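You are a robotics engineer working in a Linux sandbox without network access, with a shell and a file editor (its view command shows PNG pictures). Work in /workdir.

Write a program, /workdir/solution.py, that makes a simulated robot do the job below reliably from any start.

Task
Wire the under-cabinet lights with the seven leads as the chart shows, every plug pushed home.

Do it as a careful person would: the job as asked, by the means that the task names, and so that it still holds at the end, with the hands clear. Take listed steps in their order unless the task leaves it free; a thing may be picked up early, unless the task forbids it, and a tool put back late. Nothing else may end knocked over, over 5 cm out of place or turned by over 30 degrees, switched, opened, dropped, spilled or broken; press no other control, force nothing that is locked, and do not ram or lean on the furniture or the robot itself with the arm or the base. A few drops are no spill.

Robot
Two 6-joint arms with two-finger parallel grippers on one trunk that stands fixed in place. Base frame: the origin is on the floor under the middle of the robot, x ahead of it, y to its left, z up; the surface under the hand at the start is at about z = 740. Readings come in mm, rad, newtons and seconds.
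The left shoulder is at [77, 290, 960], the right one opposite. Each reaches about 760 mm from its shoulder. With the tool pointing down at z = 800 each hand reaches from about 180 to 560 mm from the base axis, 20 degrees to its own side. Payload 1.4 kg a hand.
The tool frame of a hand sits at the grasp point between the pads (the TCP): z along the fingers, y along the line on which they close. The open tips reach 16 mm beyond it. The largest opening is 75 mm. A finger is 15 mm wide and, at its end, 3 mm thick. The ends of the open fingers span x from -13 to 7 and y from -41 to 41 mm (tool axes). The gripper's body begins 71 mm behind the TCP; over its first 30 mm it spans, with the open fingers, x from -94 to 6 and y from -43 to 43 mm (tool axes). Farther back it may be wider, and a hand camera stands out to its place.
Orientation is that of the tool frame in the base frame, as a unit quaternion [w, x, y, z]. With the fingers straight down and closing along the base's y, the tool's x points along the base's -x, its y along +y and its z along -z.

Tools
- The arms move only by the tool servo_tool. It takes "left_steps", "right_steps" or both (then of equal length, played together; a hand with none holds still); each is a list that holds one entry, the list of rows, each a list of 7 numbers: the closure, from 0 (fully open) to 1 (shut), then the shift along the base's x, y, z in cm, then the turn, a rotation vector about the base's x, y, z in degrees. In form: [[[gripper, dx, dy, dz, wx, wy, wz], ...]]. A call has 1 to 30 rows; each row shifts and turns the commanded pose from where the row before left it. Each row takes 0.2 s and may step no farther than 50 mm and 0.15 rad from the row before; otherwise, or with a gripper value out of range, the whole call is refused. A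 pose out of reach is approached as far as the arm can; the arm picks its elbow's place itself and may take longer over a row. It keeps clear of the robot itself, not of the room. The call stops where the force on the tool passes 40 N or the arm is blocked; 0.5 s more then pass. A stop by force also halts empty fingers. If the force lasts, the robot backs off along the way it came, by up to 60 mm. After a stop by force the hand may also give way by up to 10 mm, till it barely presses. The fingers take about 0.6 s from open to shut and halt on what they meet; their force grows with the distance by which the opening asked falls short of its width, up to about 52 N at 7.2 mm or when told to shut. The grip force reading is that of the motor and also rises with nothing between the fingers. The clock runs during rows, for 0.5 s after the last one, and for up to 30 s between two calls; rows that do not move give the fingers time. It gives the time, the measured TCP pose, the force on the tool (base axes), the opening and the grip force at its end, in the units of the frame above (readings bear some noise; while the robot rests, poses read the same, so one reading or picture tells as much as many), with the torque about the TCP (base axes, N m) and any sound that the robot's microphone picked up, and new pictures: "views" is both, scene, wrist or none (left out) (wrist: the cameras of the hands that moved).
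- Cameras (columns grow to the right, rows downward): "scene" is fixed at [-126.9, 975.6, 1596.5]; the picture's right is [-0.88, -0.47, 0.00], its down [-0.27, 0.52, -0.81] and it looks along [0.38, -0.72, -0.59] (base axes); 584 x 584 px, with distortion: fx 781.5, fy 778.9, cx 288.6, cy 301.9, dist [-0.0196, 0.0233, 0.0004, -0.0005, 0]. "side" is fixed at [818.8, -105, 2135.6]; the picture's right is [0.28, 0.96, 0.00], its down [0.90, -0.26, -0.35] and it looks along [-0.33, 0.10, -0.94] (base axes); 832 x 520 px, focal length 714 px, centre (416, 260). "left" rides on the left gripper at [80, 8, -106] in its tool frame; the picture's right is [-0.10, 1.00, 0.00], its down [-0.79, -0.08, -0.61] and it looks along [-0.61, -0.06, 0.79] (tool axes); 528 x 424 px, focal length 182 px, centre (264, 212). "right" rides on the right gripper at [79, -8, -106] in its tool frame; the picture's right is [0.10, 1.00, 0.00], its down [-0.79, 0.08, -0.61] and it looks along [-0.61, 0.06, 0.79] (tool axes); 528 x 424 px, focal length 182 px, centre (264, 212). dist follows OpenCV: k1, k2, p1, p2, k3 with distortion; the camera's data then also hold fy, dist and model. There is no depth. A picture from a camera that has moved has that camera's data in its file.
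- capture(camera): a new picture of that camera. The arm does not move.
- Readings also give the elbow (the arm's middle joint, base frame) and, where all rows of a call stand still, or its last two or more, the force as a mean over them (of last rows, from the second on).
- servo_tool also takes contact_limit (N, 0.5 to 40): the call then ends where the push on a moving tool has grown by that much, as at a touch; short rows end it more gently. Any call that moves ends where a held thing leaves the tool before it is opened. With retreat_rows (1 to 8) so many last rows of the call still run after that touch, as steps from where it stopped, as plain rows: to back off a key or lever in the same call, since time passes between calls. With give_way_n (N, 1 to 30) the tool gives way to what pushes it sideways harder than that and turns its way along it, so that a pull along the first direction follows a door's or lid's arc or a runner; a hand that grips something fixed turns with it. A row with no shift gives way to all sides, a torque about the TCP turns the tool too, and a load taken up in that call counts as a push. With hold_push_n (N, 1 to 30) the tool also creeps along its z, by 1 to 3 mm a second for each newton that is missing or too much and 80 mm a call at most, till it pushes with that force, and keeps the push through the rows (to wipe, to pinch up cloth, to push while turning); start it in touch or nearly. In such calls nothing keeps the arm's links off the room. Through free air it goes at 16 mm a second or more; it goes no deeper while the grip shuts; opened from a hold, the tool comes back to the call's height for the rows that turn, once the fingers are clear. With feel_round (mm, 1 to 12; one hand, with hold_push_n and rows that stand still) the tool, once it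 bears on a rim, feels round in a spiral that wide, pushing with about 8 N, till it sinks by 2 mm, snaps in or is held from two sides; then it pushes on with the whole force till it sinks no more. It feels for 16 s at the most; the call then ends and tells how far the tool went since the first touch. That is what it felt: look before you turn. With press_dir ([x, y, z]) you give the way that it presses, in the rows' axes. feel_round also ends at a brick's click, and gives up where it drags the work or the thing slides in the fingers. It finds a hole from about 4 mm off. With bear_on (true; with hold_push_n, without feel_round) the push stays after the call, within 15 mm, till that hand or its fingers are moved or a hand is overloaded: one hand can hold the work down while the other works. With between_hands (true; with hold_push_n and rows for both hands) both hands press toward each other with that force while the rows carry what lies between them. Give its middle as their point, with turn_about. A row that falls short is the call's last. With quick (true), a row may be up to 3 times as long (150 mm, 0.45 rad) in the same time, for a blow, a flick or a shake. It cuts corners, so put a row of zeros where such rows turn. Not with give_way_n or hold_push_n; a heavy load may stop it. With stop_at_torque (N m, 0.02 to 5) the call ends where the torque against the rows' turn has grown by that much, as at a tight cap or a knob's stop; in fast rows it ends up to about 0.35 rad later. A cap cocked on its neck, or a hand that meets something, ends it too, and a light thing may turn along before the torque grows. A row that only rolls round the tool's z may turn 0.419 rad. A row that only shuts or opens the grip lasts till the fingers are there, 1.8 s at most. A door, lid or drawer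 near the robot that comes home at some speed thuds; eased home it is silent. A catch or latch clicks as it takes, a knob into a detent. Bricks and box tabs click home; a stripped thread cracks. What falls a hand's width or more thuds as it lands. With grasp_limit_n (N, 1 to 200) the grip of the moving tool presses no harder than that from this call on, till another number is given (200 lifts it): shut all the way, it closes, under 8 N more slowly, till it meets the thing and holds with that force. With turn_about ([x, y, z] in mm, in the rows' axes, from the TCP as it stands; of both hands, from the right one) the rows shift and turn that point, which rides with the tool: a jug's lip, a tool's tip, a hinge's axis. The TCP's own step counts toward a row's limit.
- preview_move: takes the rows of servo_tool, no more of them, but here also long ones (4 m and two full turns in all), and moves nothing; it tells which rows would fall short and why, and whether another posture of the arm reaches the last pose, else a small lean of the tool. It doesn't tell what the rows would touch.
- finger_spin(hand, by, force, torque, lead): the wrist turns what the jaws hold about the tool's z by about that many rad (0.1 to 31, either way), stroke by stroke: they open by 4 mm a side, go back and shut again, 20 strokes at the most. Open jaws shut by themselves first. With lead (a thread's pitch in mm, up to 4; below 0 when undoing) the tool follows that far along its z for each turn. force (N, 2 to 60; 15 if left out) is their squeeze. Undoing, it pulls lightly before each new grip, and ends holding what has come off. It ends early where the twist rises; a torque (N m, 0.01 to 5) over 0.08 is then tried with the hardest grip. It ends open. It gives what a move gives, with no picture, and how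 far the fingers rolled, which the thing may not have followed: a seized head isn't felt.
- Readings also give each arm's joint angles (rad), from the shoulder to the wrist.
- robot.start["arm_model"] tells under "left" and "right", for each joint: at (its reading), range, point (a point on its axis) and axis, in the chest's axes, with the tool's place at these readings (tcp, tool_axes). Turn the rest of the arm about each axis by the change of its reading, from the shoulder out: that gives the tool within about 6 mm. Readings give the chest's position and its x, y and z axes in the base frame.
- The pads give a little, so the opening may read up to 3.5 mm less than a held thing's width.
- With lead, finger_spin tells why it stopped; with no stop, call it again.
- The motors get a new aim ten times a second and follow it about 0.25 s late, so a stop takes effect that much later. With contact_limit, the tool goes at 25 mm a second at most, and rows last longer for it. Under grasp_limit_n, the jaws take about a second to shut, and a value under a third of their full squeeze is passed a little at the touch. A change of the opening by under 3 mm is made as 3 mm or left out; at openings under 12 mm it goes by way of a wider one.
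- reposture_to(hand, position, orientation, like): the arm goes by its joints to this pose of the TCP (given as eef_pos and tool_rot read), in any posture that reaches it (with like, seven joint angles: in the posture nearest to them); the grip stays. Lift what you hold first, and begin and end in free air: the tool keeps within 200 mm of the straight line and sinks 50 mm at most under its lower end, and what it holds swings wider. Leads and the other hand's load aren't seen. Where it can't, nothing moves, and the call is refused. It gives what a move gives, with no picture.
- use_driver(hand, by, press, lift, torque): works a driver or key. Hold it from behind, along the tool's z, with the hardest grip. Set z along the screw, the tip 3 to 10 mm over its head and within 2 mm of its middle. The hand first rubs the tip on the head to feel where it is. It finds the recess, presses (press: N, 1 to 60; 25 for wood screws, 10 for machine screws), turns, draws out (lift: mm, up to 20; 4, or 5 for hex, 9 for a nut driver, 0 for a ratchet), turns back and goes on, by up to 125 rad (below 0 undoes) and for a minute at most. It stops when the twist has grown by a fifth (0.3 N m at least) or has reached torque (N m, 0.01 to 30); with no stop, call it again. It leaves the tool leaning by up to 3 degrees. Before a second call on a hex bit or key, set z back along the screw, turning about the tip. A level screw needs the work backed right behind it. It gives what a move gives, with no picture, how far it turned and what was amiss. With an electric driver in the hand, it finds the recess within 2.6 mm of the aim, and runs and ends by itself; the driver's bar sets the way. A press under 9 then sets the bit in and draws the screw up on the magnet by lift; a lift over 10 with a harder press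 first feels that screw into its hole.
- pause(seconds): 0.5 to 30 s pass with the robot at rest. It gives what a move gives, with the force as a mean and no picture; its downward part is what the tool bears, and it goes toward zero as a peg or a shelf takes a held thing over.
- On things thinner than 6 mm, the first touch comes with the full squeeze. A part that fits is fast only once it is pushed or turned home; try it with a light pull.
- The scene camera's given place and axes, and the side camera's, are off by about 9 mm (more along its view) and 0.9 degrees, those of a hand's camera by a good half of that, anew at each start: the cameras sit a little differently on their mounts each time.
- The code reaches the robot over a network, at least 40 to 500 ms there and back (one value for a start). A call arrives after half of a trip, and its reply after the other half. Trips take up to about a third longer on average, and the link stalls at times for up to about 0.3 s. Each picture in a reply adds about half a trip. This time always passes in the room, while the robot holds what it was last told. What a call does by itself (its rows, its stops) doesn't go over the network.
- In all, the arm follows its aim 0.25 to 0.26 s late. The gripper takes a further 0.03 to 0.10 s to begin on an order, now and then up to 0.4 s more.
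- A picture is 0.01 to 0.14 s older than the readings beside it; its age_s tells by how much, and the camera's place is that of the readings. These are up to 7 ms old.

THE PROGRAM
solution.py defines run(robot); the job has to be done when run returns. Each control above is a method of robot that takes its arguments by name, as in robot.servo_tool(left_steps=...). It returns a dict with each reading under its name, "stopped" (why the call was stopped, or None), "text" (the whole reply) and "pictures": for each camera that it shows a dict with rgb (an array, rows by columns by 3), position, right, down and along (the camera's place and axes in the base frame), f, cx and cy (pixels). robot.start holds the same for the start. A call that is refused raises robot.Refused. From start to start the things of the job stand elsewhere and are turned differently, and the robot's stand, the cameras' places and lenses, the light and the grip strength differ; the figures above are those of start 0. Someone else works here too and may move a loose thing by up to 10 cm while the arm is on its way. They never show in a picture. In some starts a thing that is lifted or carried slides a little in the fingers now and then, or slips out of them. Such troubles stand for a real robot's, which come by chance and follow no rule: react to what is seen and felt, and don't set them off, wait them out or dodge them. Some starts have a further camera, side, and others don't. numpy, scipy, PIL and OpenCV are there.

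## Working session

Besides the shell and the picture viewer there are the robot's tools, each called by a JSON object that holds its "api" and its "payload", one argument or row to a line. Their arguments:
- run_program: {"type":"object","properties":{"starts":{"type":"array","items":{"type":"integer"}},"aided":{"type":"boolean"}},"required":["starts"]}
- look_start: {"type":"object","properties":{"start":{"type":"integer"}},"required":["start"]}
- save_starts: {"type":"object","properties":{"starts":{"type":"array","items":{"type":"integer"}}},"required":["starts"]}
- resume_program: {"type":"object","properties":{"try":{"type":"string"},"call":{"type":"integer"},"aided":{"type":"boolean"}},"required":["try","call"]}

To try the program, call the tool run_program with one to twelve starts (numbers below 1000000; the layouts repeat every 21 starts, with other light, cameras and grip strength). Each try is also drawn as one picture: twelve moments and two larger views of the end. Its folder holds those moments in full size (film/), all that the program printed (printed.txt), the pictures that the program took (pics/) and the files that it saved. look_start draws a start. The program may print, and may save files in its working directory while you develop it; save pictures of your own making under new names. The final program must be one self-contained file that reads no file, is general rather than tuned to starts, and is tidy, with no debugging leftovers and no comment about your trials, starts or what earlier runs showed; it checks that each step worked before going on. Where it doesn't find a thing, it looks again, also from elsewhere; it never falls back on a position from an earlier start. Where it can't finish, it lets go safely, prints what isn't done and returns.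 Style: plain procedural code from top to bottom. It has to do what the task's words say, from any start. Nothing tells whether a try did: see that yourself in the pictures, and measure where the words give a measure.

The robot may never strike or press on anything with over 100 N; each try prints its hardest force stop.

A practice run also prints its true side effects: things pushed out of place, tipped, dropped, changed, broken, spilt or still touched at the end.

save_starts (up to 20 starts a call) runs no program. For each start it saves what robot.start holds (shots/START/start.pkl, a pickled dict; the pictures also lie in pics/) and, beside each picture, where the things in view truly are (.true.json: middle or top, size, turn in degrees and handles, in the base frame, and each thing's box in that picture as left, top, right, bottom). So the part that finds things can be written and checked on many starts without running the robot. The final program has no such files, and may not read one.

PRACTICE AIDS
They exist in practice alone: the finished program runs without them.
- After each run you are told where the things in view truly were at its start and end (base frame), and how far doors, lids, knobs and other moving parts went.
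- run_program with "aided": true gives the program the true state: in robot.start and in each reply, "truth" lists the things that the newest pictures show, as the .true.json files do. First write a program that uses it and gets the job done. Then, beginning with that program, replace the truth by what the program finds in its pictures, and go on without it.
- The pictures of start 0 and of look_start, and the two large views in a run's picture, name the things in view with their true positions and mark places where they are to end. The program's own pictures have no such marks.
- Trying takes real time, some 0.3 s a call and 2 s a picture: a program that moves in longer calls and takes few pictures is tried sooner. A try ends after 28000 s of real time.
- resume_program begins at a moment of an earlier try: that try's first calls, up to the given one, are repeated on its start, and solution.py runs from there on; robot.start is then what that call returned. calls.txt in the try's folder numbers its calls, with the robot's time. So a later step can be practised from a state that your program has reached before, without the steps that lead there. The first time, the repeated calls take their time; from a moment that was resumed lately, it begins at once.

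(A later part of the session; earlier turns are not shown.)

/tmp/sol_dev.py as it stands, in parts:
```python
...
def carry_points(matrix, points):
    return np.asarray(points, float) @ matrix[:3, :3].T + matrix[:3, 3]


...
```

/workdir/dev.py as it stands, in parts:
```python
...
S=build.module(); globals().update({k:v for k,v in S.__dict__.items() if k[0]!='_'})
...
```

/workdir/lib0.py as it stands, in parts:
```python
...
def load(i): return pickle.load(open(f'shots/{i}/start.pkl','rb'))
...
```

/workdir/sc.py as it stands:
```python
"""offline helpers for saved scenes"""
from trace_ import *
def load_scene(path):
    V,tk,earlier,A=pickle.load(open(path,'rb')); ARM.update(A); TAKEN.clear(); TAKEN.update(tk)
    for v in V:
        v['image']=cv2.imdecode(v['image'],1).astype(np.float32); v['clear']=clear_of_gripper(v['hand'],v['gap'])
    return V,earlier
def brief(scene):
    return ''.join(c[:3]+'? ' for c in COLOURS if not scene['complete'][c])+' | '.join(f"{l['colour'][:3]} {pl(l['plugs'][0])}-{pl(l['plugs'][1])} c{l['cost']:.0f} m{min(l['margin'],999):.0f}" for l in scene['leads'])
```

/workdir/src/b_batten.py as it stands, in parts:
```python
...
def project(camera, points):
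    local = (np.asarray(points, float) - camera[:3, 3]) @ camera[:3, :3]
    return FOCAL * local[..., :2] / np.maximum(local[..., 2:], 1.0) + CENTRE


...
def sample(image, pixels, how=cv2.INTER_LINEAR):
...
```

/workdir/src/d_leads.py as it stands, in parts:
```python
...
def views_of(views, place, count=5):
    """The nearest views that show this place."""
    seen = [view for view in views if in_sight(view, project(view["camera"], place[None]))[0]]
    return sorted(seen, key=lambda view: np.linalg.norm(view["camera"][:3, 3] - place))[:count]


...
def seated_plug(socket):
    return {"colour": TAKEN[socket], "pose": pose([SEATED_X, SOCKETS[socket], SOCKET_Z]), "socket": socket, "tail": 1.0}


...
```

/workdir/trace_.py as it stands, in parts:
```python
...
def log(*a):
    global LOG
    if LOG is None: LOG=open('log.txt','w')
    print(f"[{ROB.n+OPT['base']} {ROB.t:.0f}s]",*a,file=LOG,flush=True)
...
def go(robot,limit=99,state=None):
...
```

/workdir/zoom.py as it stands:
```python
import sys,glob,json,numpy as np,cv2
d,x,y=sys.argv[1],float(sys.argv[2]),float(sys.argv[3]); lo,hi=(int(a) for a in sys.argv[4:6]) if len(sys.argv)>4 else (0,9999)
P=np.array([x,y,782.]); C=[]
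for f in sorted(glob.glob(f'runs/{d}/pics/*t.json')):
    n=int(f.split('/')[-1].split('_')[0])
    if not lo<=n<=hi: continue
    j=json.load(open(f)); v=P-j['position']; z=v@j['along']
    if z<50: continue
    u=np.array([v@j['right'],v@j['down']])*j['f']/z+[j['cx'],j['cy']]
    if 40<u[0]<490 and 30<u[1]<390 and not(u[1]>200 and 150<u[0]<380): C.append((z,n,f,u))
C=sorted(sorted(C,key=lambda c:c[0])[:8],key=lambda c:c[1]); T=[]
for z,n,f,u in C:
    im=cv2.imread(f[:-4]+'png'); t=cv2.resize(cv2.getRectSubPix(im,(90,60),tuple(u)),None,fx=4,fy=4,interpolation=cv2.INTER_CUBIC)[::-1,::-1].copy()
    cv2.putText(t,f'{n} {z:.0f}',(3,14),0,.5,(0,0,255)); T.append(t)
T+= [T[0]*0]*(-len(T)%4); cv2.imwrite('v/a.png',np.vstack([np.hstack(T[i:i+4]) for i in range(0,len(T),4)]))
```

{"api": "resume_program", "payload": {
  "try": "039_start73",
  "call": 591,
  "aided": true
}}

```text
start 73: the program ran to its end; ended at 1797 s after 206 calls; force stops 2, the hardest at 48 N; side effects: none; picture: runs/040_start73/film.png
truly, at the start (base frame, mm): white lead middle [315.0, 401.0, 743.0]; white plug middle [418.0, 384.0, 747.0], turned -116.0 degrees; white plug middle [391.0, 330.0, 747.0], turned -116.0 degrees; white lead middle [263.0, 252.0, 743.0]; white plug middle [366.0, 277.0, 747.0], turned -93.0 degrees; white plug middle [362.0, 217.0, 747.0], turned -93.0 degrees; blue lead middle [302.0, 176.0, 743.0]; blue plug middle [417.0, 168.0, 747.0], turned -124.0 degrees; blue plug middle [383.0, 118.0, 747.0], turned -124.0 degrees; white lead middle [279.0, -5.0, 743.0]; white plug middle [383.0, -1.0, 747.0], turned -105.0 degrees; white plug middle [368.0, -59.0, 747.0], turned -105.0 degrees; white lead middle [349.0, -83.0, 743.0];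 white plug middle [457.0, -65.0, 747.0], turned -128.0 degrees; white plug middle [420.0, -112.0, 747.0], turned -128.0 degrees; black lead middle [259.0, -290.0, 743.0]
truly, at the end (base frame, mm): white lead middle [465.0, 227.0, 781.0]; white plug middle [497.0, 333.0, 782.0], turned -173.0 degrees; white plug middle [497.0, 115.0, 782.0], turned -90.0 degrees; white lead middle [396.0, 378.0, 753.0]; white plug middle [496.0, 430.0, 782.0], turned -90.0 degrees; white plug middle [491.0, 301.0, 747.0], turned -113.0 degrees; blue lead middle [405.0, -53.0, 764.0]; blue plug middle [499.0, 35.0, 782.0], turned -90.0 degrees; blue plug middle [499.0, -92.0, 782.0], turned -90.0 degrees; white lead middle [406.0, -89.0, 761.0]; white plug middle [497.0, -5.0, 782.0], turned -89.0 degrees; white plug middle [496.0, -176.0, 782.0], turned -90.0 degrees; white lead middle [420.0, -292.0, 767.0]; white plug middle [497.0, -216.0, 782.0], turned -90.0 degrees; white plug middle [497.0, -273.0, 782.0], turned -90.0 degrees; black lead middle [398.0, 139.0, 760.0]
2 OUT 52 True True 13.0 [ 0.52  2.34 -0.51] 23:-2.4[494.0] 26:-2.5[494.0] 26:-3.3[493.0] 29!:-9.0[487.0] 29!F:-9.3[487.0] 32!F:-9.3[487.0]
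1 IN 35 True True 13.0 [0.61 1.9  0.12] 23:0.4[497.0] 26:0.4[497.0] 26!:0.4[497.0] 29!:-0.2[496.0] 29!:0.3[496.0] 32!:0.0[496.0]
1 IN 52 True True 13.0 [ 0.56  2.21 -0.42] 23:0.6[497.0] 26:0.7[497.0] 26:0.7[497.0] 29:0.8[497.0] 29:0.7[497.0] 32!:-0.3[496.0]
hub A 52 True True 13.0 [ 0.61  2.1  -0.35] 23:0.5[497.0] 26:0.4[497.0] 26:0.9[497.0] 29:0.9[497.0] 29:1.0[497.0] 32!:0.3[497.0]
3 IN 35 True True 13.0 [0.56 1.96 0.04] 23:-0.1[497.0] 26!:0.5[497.0] 26!:0.5[497.0] 29!:0.5[497.0] 29!:0.4[497.0] 32!:0.4[497.0]
3 IN 52 True True 13.0 [ 0.52  2.28 -0.53] 23:1.0[497.0] 26:1.0[497.0] 26:1.1[497.0] 29:1.1[497.0] 29:0.9[497.0] 32!:1.1[496.0]
touch switch 52 True True 13.0 [ 0.61  2.1  -0.4 ] 23:0.4[499.0] 26:-0.1[499.0] 26:-0.2[499.0] 29:0.4[499.0] 29:-0.5[499.0] 32:-0.1[499.0]
```

```bash
cd /workdir && ls runs/040_start73/pics | head -3; ls runs/039_start73/pics | tail -1; python zoom.py 039_start73 500 293 570 700; cp v/a.png v/b.png; python zoom.py 040_start73 500 293 0 30 2>/dev/null; python - <<'E'
import cv2,numpy as np
a,b=cv2.imread('/workdir/v/b.png'),cv2.imread('/workdir/v/a.png'); cv2.imwrite('/workdir/v/a.png',np.vstack([a,b[:240]]))
E
```

```text
654_left.json
654_left.png
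654_right.json
659_right.png
```

View /workdir/v/a.png

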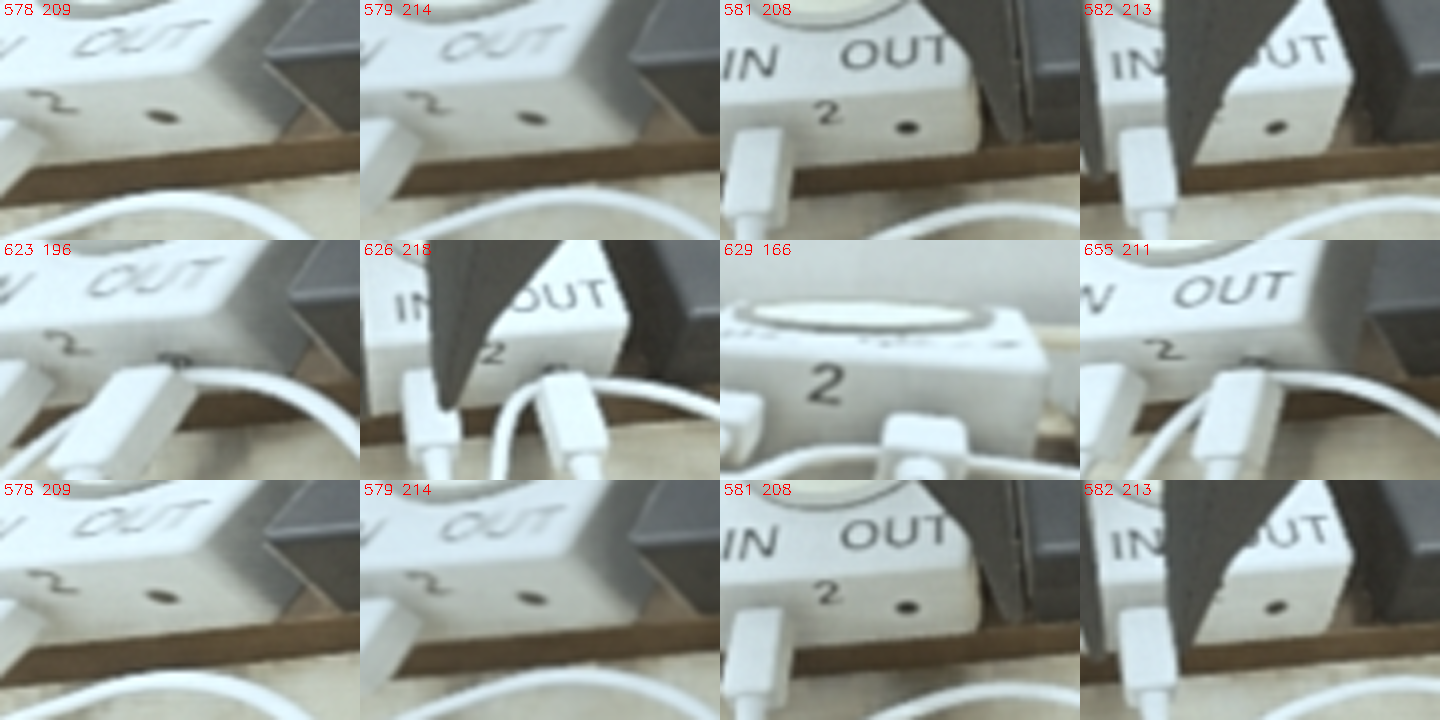

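```bash
cd /workdir
cat > t27.py <<'E'
from sc import *
import glob
WAYS=np.arange(-4,10.01,.25); out=[]
for f in sorted(glob.glob('runs/03[79]_*/scene*.pkl')):
    n=int(f[-6:-4])
    if n%3 and not('start73' in f and n>=20): continue
    V,e=load_scene(f)
    for s in TAKEN:
        plug=seated_plug(s)['pose']; P=[]
        for v in views_of(V,plug[:3,3],5):
            E=[]
            for x,z in TOP_EDGES:
                pts=carry_points(plug,np.stack(np.broadcast_arrays(x-WAYS[:,None],[-4,-2.5,-1,1,2.5,4],z),-1))
                b,a=(sample(v['image'],project(v['camera'],pts+[w,0,0]),cv2.INTER_CUBIC).mean(1) for w in(-.8,.8))
                E.append(np.log((np.maximum(a,0)+10)/(np.maximum(b,0)+10)))
            P.append((v['camera'][:3,3]-plug[:3,3],np.array(E)))
        out.append((f,s,TAKEN[s],P))
pickle.dump(out,open('depth.pkl','wb')); print(len(out))
E
time python t27.py; cat > t28.py <<'E'
import pickle,numpy as np
np.set_printoptions(suppress=True,linewidth=200,precision=2)
D=pickle.load(open('depth.pkl','rb')); W=np.arange(-4,10.01,.25)
def est(P,kind,n=5):
    E=np.array([p[1] for p in P[:n]]); rear=E[:,0].mean(-1); front=np.linalg.norm(E[:,1],axis=-1)
    sc={'rear':np.median(rear,0),'front':np.median(front,0),'both':np.log((np.maximum(rear,0)+.02)*(front+.03)).mean(0)}[kind]
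    return W[np.argmax(sc)]
for kind in('rear','front','both'):
    for c in('white','blue','black'):
        r=np.array([est(P,kind) for f,s,col,P in D if col==c and P and not('73' in f and s=='2 OUT')]); print(kind,c,len(r),np.percentile(r,[0,1,5,50,95,99,100]),(r>np.median(r)+1.8).sum())
    print([est(P,kind) for f,s,col,P in D if '73' in f and s=='2 OUT'])
print(np.bincount([len(d[3]) for d in D]))
E
python t28.py
```

```text
759
rear white 635 [-1.   -0.25  0.    0.75  3.75  4.91  7.  ] 46
rear blue 99 [-0.25 -0.25 -0.25  0.25  1.    1.76  2.25] 1
rear black 23 [-0.75 -0.69 -0.5   0.25  0.75  0.95  1.  ] 0
[np.float64(5.75), np.float64(6.25)]
front white 635 [-4.   -4.   -3.75 -3.   -2.5  -2.   -1.5 ] 0
front blue 99 [-3.5  -3.5  -3.25 -3.   -2.5  -1.75 -1.5 ] 0
front black 23 [-3.75 -3.69 -3.5  -3.25 -2.5  -2.3  -2.25] 0
[np.float64(2.25), np.float64(2.0)]
both white 635 [-3.75 -3.75 -3.5  -2.5  -0.75  0.91  1.5 ] 23
both blue 99 [-1.25 -1.25 -1.25 -0.75  0.    1.25  1.25] 2
both black 23 [-1.   -1.   -0.97 -0.5   0.5   0.5   0.5 ] 0
[np.float64(2.0), np.float64(2.25)]
[  0   0   3  39  62 655]
real	0m8.433s
user	0m7.813s
sys	0m0.462s
```

```bash
cd /workdir && cat > solution.py <<'E'
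import sys; sys.path.insert(0,'/workdir')
import trace_ as T
def run(robot):
    T.S.FIRST_PUSH=9; T.S.push_home=lambda *a:True
    T.go(robot,limit=15)
E
```

```text
(no output)
```

{"api": "run_program", "payload": {
  "starts": [75,76],
  "aided": true
}}

```text
start 75: the program ran to its end; ended at 896 s after 339 calls; force stops 0; side effects: none; picture: runs/041_start75/film.png
truly, at the start (base frame, mm): white lead middle [357.0, 372.0, 743.0]; white plug middle [450.0, 419.0, 747.0], turned -80.0 degrees; white plug middle [461.0, 360.0, 747.0], turned -80.0 degrees; white lead middle [290.0, 169.0, 743.0]; white plug middle [376.0, 231.0, 747.0], turned -70.0 degrees; white plug middle [396.0, 175.0, 747.0], turned -70.0 degrees; blue lead middle [334.0, 47.0, 743.0]; blue plug middle [440.0, 76.0, 747.0], turned -91.0 degrees; blue plug middle [439.0, 16.0, 747.0], turned -91.0 degrees; white lead middle [343.0, -45.0, 743.0]; white plug middle [442.0, -14.0, 747.0], turned -90.0 degrees; white plug middle [443.0, -74.0, 747.0], turned -90.0 degrees; white lead middle [309.0, -186.0, 743.0]; white plug middle [411.0, -157.0, 747.0], turned -91.0 degrees; white plug middle [410.0, -217.0, 747.0], turned -91.0 degrees; black lead middle [287.0, -356.0, 744.0]
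truly, at the end (base frame, mm): white lead middle [397.0, 312.0, 761.0]; white plug middle [492.0, 380.0, 782.0], turned -90.0 degrees; white plug middle [491.0, 243.0, 782.0], turned -91.0 degrees; white lead middle [407.0, 175.0, 760.0]; white plug middle [491.0, 282.0, 781.0], turned -88.0 degrees; white plug middle [492.0, 65.0, 782.0], turned -90.0 degrees; blue lead middle [341.0, -174.0, 748.0]; blue plug middle [335.0, -49.0, 747.0], turned -21.0 degrees; blue plug middle [479.0, -153.0, 748.0], turned -73.0 degrees; white lead middle [400.0, -153.0, 754.0]; white plug middle [490.0, -60.0, 776.0], turned -76.0 degrees; white plug middle [491.0, -226.0, 782.0], turned -91.0 degrees; white lead middle [392.0, -296.0, 760.0]; white plug middle [492.0, -266.0, 782.0], turned -90.0 degrees; white plug middle [490.0, -323.0, 780.0], turned -90.0 degrees; black lead middle [361.0, -1.0, 777.0]
taken 11 scenes 15 real 1016

start 76: the program ran to its end; ended at 923 s after 392 calls; force stops 0; side effects: none; picture: runs/041_start76/film.png
truly, at the start (base frame, mm): white lead middle [297.0, 243.0, 743.0]; white plug middle [391.0, 289.0, 747.0], turned -80.0 degrees; white plug middle [400.0, 230.0, 747.0], turned -80.0 degrees; white lead middle [238.0, 79.0, 743.0]; white plug middle [336.0, 119.0, 747.0], turned -85.0 degrees; white plug middle [342.0, 59.0, 747.0], turned -85.0 degrees; blue lead middle [343.0, -19.0, 743.0]; blue plug middle [452.0, -7.0, 747.0], turned -100.0 degrees; blue plug middle [442.0, -67.0, 747.0], turned -100.0 degrees; white lead middle [347.0, -148.0, 743.0]; white plug middle [449.0, -123.0, 747.0], turned -93.0 degrees; white plug middle [446.0, -183.0, 747.0], turned -93.0 degrees; white lead middle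 [284.0, -259.0, 743.0]; white plug middle [377.0, -208.0, 747.0], turned -78.0 degrees; white plug middle [389.0, -267.0, 747.0], turned -78.0 degrees; black lead middle [366.0, -364.0, 743.0]
truly, at the end (base frame, mm): white lead middle [359.0, -23.0, 749.0]; white plug middle [393.0, 80.0, 747.0], turned -60.0 degrees; white plug middle [490.0, -38.0, 779.0], turned -82.0 degrees; white lead middle [304.0, 344.0, 744.0]; white plug middle [405.0, 354.0, 748.0], turned -90.0 degrees; white plug middle [376.0, 399.0, 747.0], turned -46.0 degrees; blue lead middle [390.0, -180.0, 759.0]; blue plug middle [491.0, -115.0, 781.0], turned -91.0 degrees; blue plug middle [491.0, -242.0, 781.0], turned -90.0 degrees; white lead middle [402.0, -239.0, 761.0]; white plug middle [491.0, -155.0, 782.0], turned -90.0 degrees; white plug middle [492.0, -326.0, 782.0], turned -90.0 degrees; white lead middle [392.0, -398.0, 762.0]; white plug middle [491.0, -366.0, 782.0], turned -90.0 degrees; white plug middle [491.0, -423.0, 782.0], turned -90.0 degrees; black lead middle [305.0, -593.0, 744.0]
taken 10 scenes 15 real 1125
```

```bash
cd /workdir; cat > t27.py <<'E'
from sc import *
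import glob
WAYS=np.arange(-2,12.01,.25); out=[]
for f in sorted(glob.glob('runs/03[079]_*/scene*.pkl')+glob.glob('runs/041_*/scene*.pkl')):
    n=int(f[-6:-4])
    if n%2 and not('start73' in f and n>=20) and '041' not in f: continue
    V,e=load_scene(f)
    for s in TAKEN:
        P=[]
        for v in views_of(V,np.array([-10,SOCKETS[s],SOCKET_Z]),5):
            E=[]
            for x in (-25.7,-0.7):
                pts=np.stack(np.broadcast_arrays(x-WAYS[:,None],SOCKETS[s]+np.array([-4,-2.5,-1,1,2.5,4]),SOCKET_Z+6.5),-1)
                b,a=(sample(v['image'],project(v['camera'],pts+[w,0,0]),cv2.INTER_CUBIC).mean(1) for w in(-.8,.8))
                E.append(np.log((np.maximum(a,0)+10)/(np.maximum(b,0)+10)))
            P.append(np.array(E))
        out.append((f,s,TAKEN[s],np.array(P),'041' in f or('73' in f and s=='2 OUT')))
pickle.dump(out,open('depth.pkl','wb')); print(len(out))
E
python t27.py; cat > t28.py <<'E'
import pickle,numpy as np
np.set_printoptions(suppress=True,linewidth=200,precision=2)
D=pickle.load(open('depth.pkl','rb')); W=np.arange(-2,12.01,.25)
def est(E,kind):
    rear=np.linalg.norm(E[:,0],axis=-1); front=np.linalg.norm(E[:,1],axis=-1)
    sc={'front':np.median(front,0),'fmin':np.median(np.abs(E[:,1]).min(-1),0),'flog':np.log(np.abs(E[:,1]).mean(-1)+.02).mean((0,)),'both':np.log((rear+.15)*(front+.03)).mean(0),'both2':np.log((rear+.05)*(front+.05)).mean(0)}[kind]
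    return W[np.argmax(sc)]
for kind in('front','fmin','flog','both','both2'):
  for bad in (False,True):
    print(kind,bad,*[(lambda r:f"{c} n{len(r)} {np.percentile(r,[0,5,50,95,100])} >2:{(r>2).sum()}")(np.array([est(P,kind) for f,s,col,P,b in D if col==c and len(P) and b==bad]or[0])) for c in('white','blue','black')])
E
python t28.py
```

```text
1797
front False white n1378 [-1.5  -0.75  0.    0.5   1.5 ] >2:0 blue n216 [-1.   -0.5   0.    0.75  1.5 ] >2:0 black n48 [-1.   -0.66 -0.25  0.5   1.  ] >2:0
front True white n143 [ 1.5   3.5   4.75 10.   12.  ] >2:141 blue n11 [7.75 7.88 8.5  9.   9.  ] >2:11 black n1 [6.25 6.25 6.25 6.25 6.25] >2:1
fmin False white n1378 [-1.5  -0.75  0.    0.5   1.5 ] >2:0 blue n216 [-1.75 -1.25 -0.25  0.81  2.25] >2:1 black n48 [-1.   -0.5  -0.25  0.5   1.  ] >2:0
fmin True white n143 [ 1.5   3.5   4.75 10.   12.  ] >2:141 blue n11 [8.   8.12 8.75 9.   9.  ] >2:11 black n1 [6.25 6.25 6.25 6.25 6.25] >2:1
flog False white n1378 [-1.   -0.75  0.    0.5   1.25] >2:0 blue n216 [-0.5  -0.25  0.    0.81  1.5 ] >2:0 black n48 [-0.75 -0.5  -0.12  0.75  0.75] >2:0
flog True white n143 [ 1.75  3.5   4.75 10.   11.75] >2:140 blue n11 [8.   8.12 8.5  8.75 8.75] >2:11 black n1 [6.25 6.25 6.25 6.25 6.25] >2:1
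both False white n1378 [-0.75 -0.25  0.25  0.75  1.75] >2:0 blue n216 [-0.5  -0.31  0.    0.75  1.5 ] >2:0 black n48 [-0.75 -0.5   0.    0.66  0.75] >2:0
both True white n143 [ 1.25  3.75  5.25 10.23 11.75] >2:141 blue n11 [8.25 8.25 8.75 9.12 9.25] >2:11 black n1 [6.5 6.5 6.5 6.5 6.5] >2:1
both2 False white n1378 [-0.75 -0.25  0.25  1.    1.75] >2:0 blue n216 [-0.5  -0.5   0.    0.75  1.5 ] >2:0 black n48 [-0.75 -0.5  -0.12  0.66  0.75] >2:0
both2 True white n143 [ 1.    3.75  5.25 10.1  11.5 ] >2:141 blue n11 [8.5  8.5  9.   9.12 9.25] >2:11 black n1 [6.75 6.75 6.75 6.75 6.75] >2:1
```

```bash
cd /workdir && ls && wc -l src/*
```

```text
__pycache__
bfit.pkl
bfit.py
bfit2.pkl
bias.py
build.py
depth.pkl
dev.py
ed.py
exp.py
exp2.py
fn.sh
kfit.py
kfit2.py
kin.py
lg.sh
lib0.py
lint.py
mk.py
mont.py
pfit.py
pics
ps.py
pu.py
runs
sc.py
sfm.py
shots
sm.py
sol_034.py
solution.py
src
src_023
src_029
src_030
start0
stub.py
t1.py
t10.py
t11.py
t12.py
t13.py
t14.py
t15.py
t16.py
t17.py
t18.py
t19.py
t2.py
t20.py
t21.py
t22.py
t23.py
t24.py
t25.py
t26.py
t27.py
t28.py
t3.py
t4.py
t5.py
t6.py
t7.py
t8.py
t9.py
trace_.py
v
zoom.py
  245 src/a_core.py
  266 src/b_batten.py
  142 src/c_motion.py
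  365 src/d_leads.py
  319 src/e_handling.py
  380 src/f_plan.py
 1717 total
```

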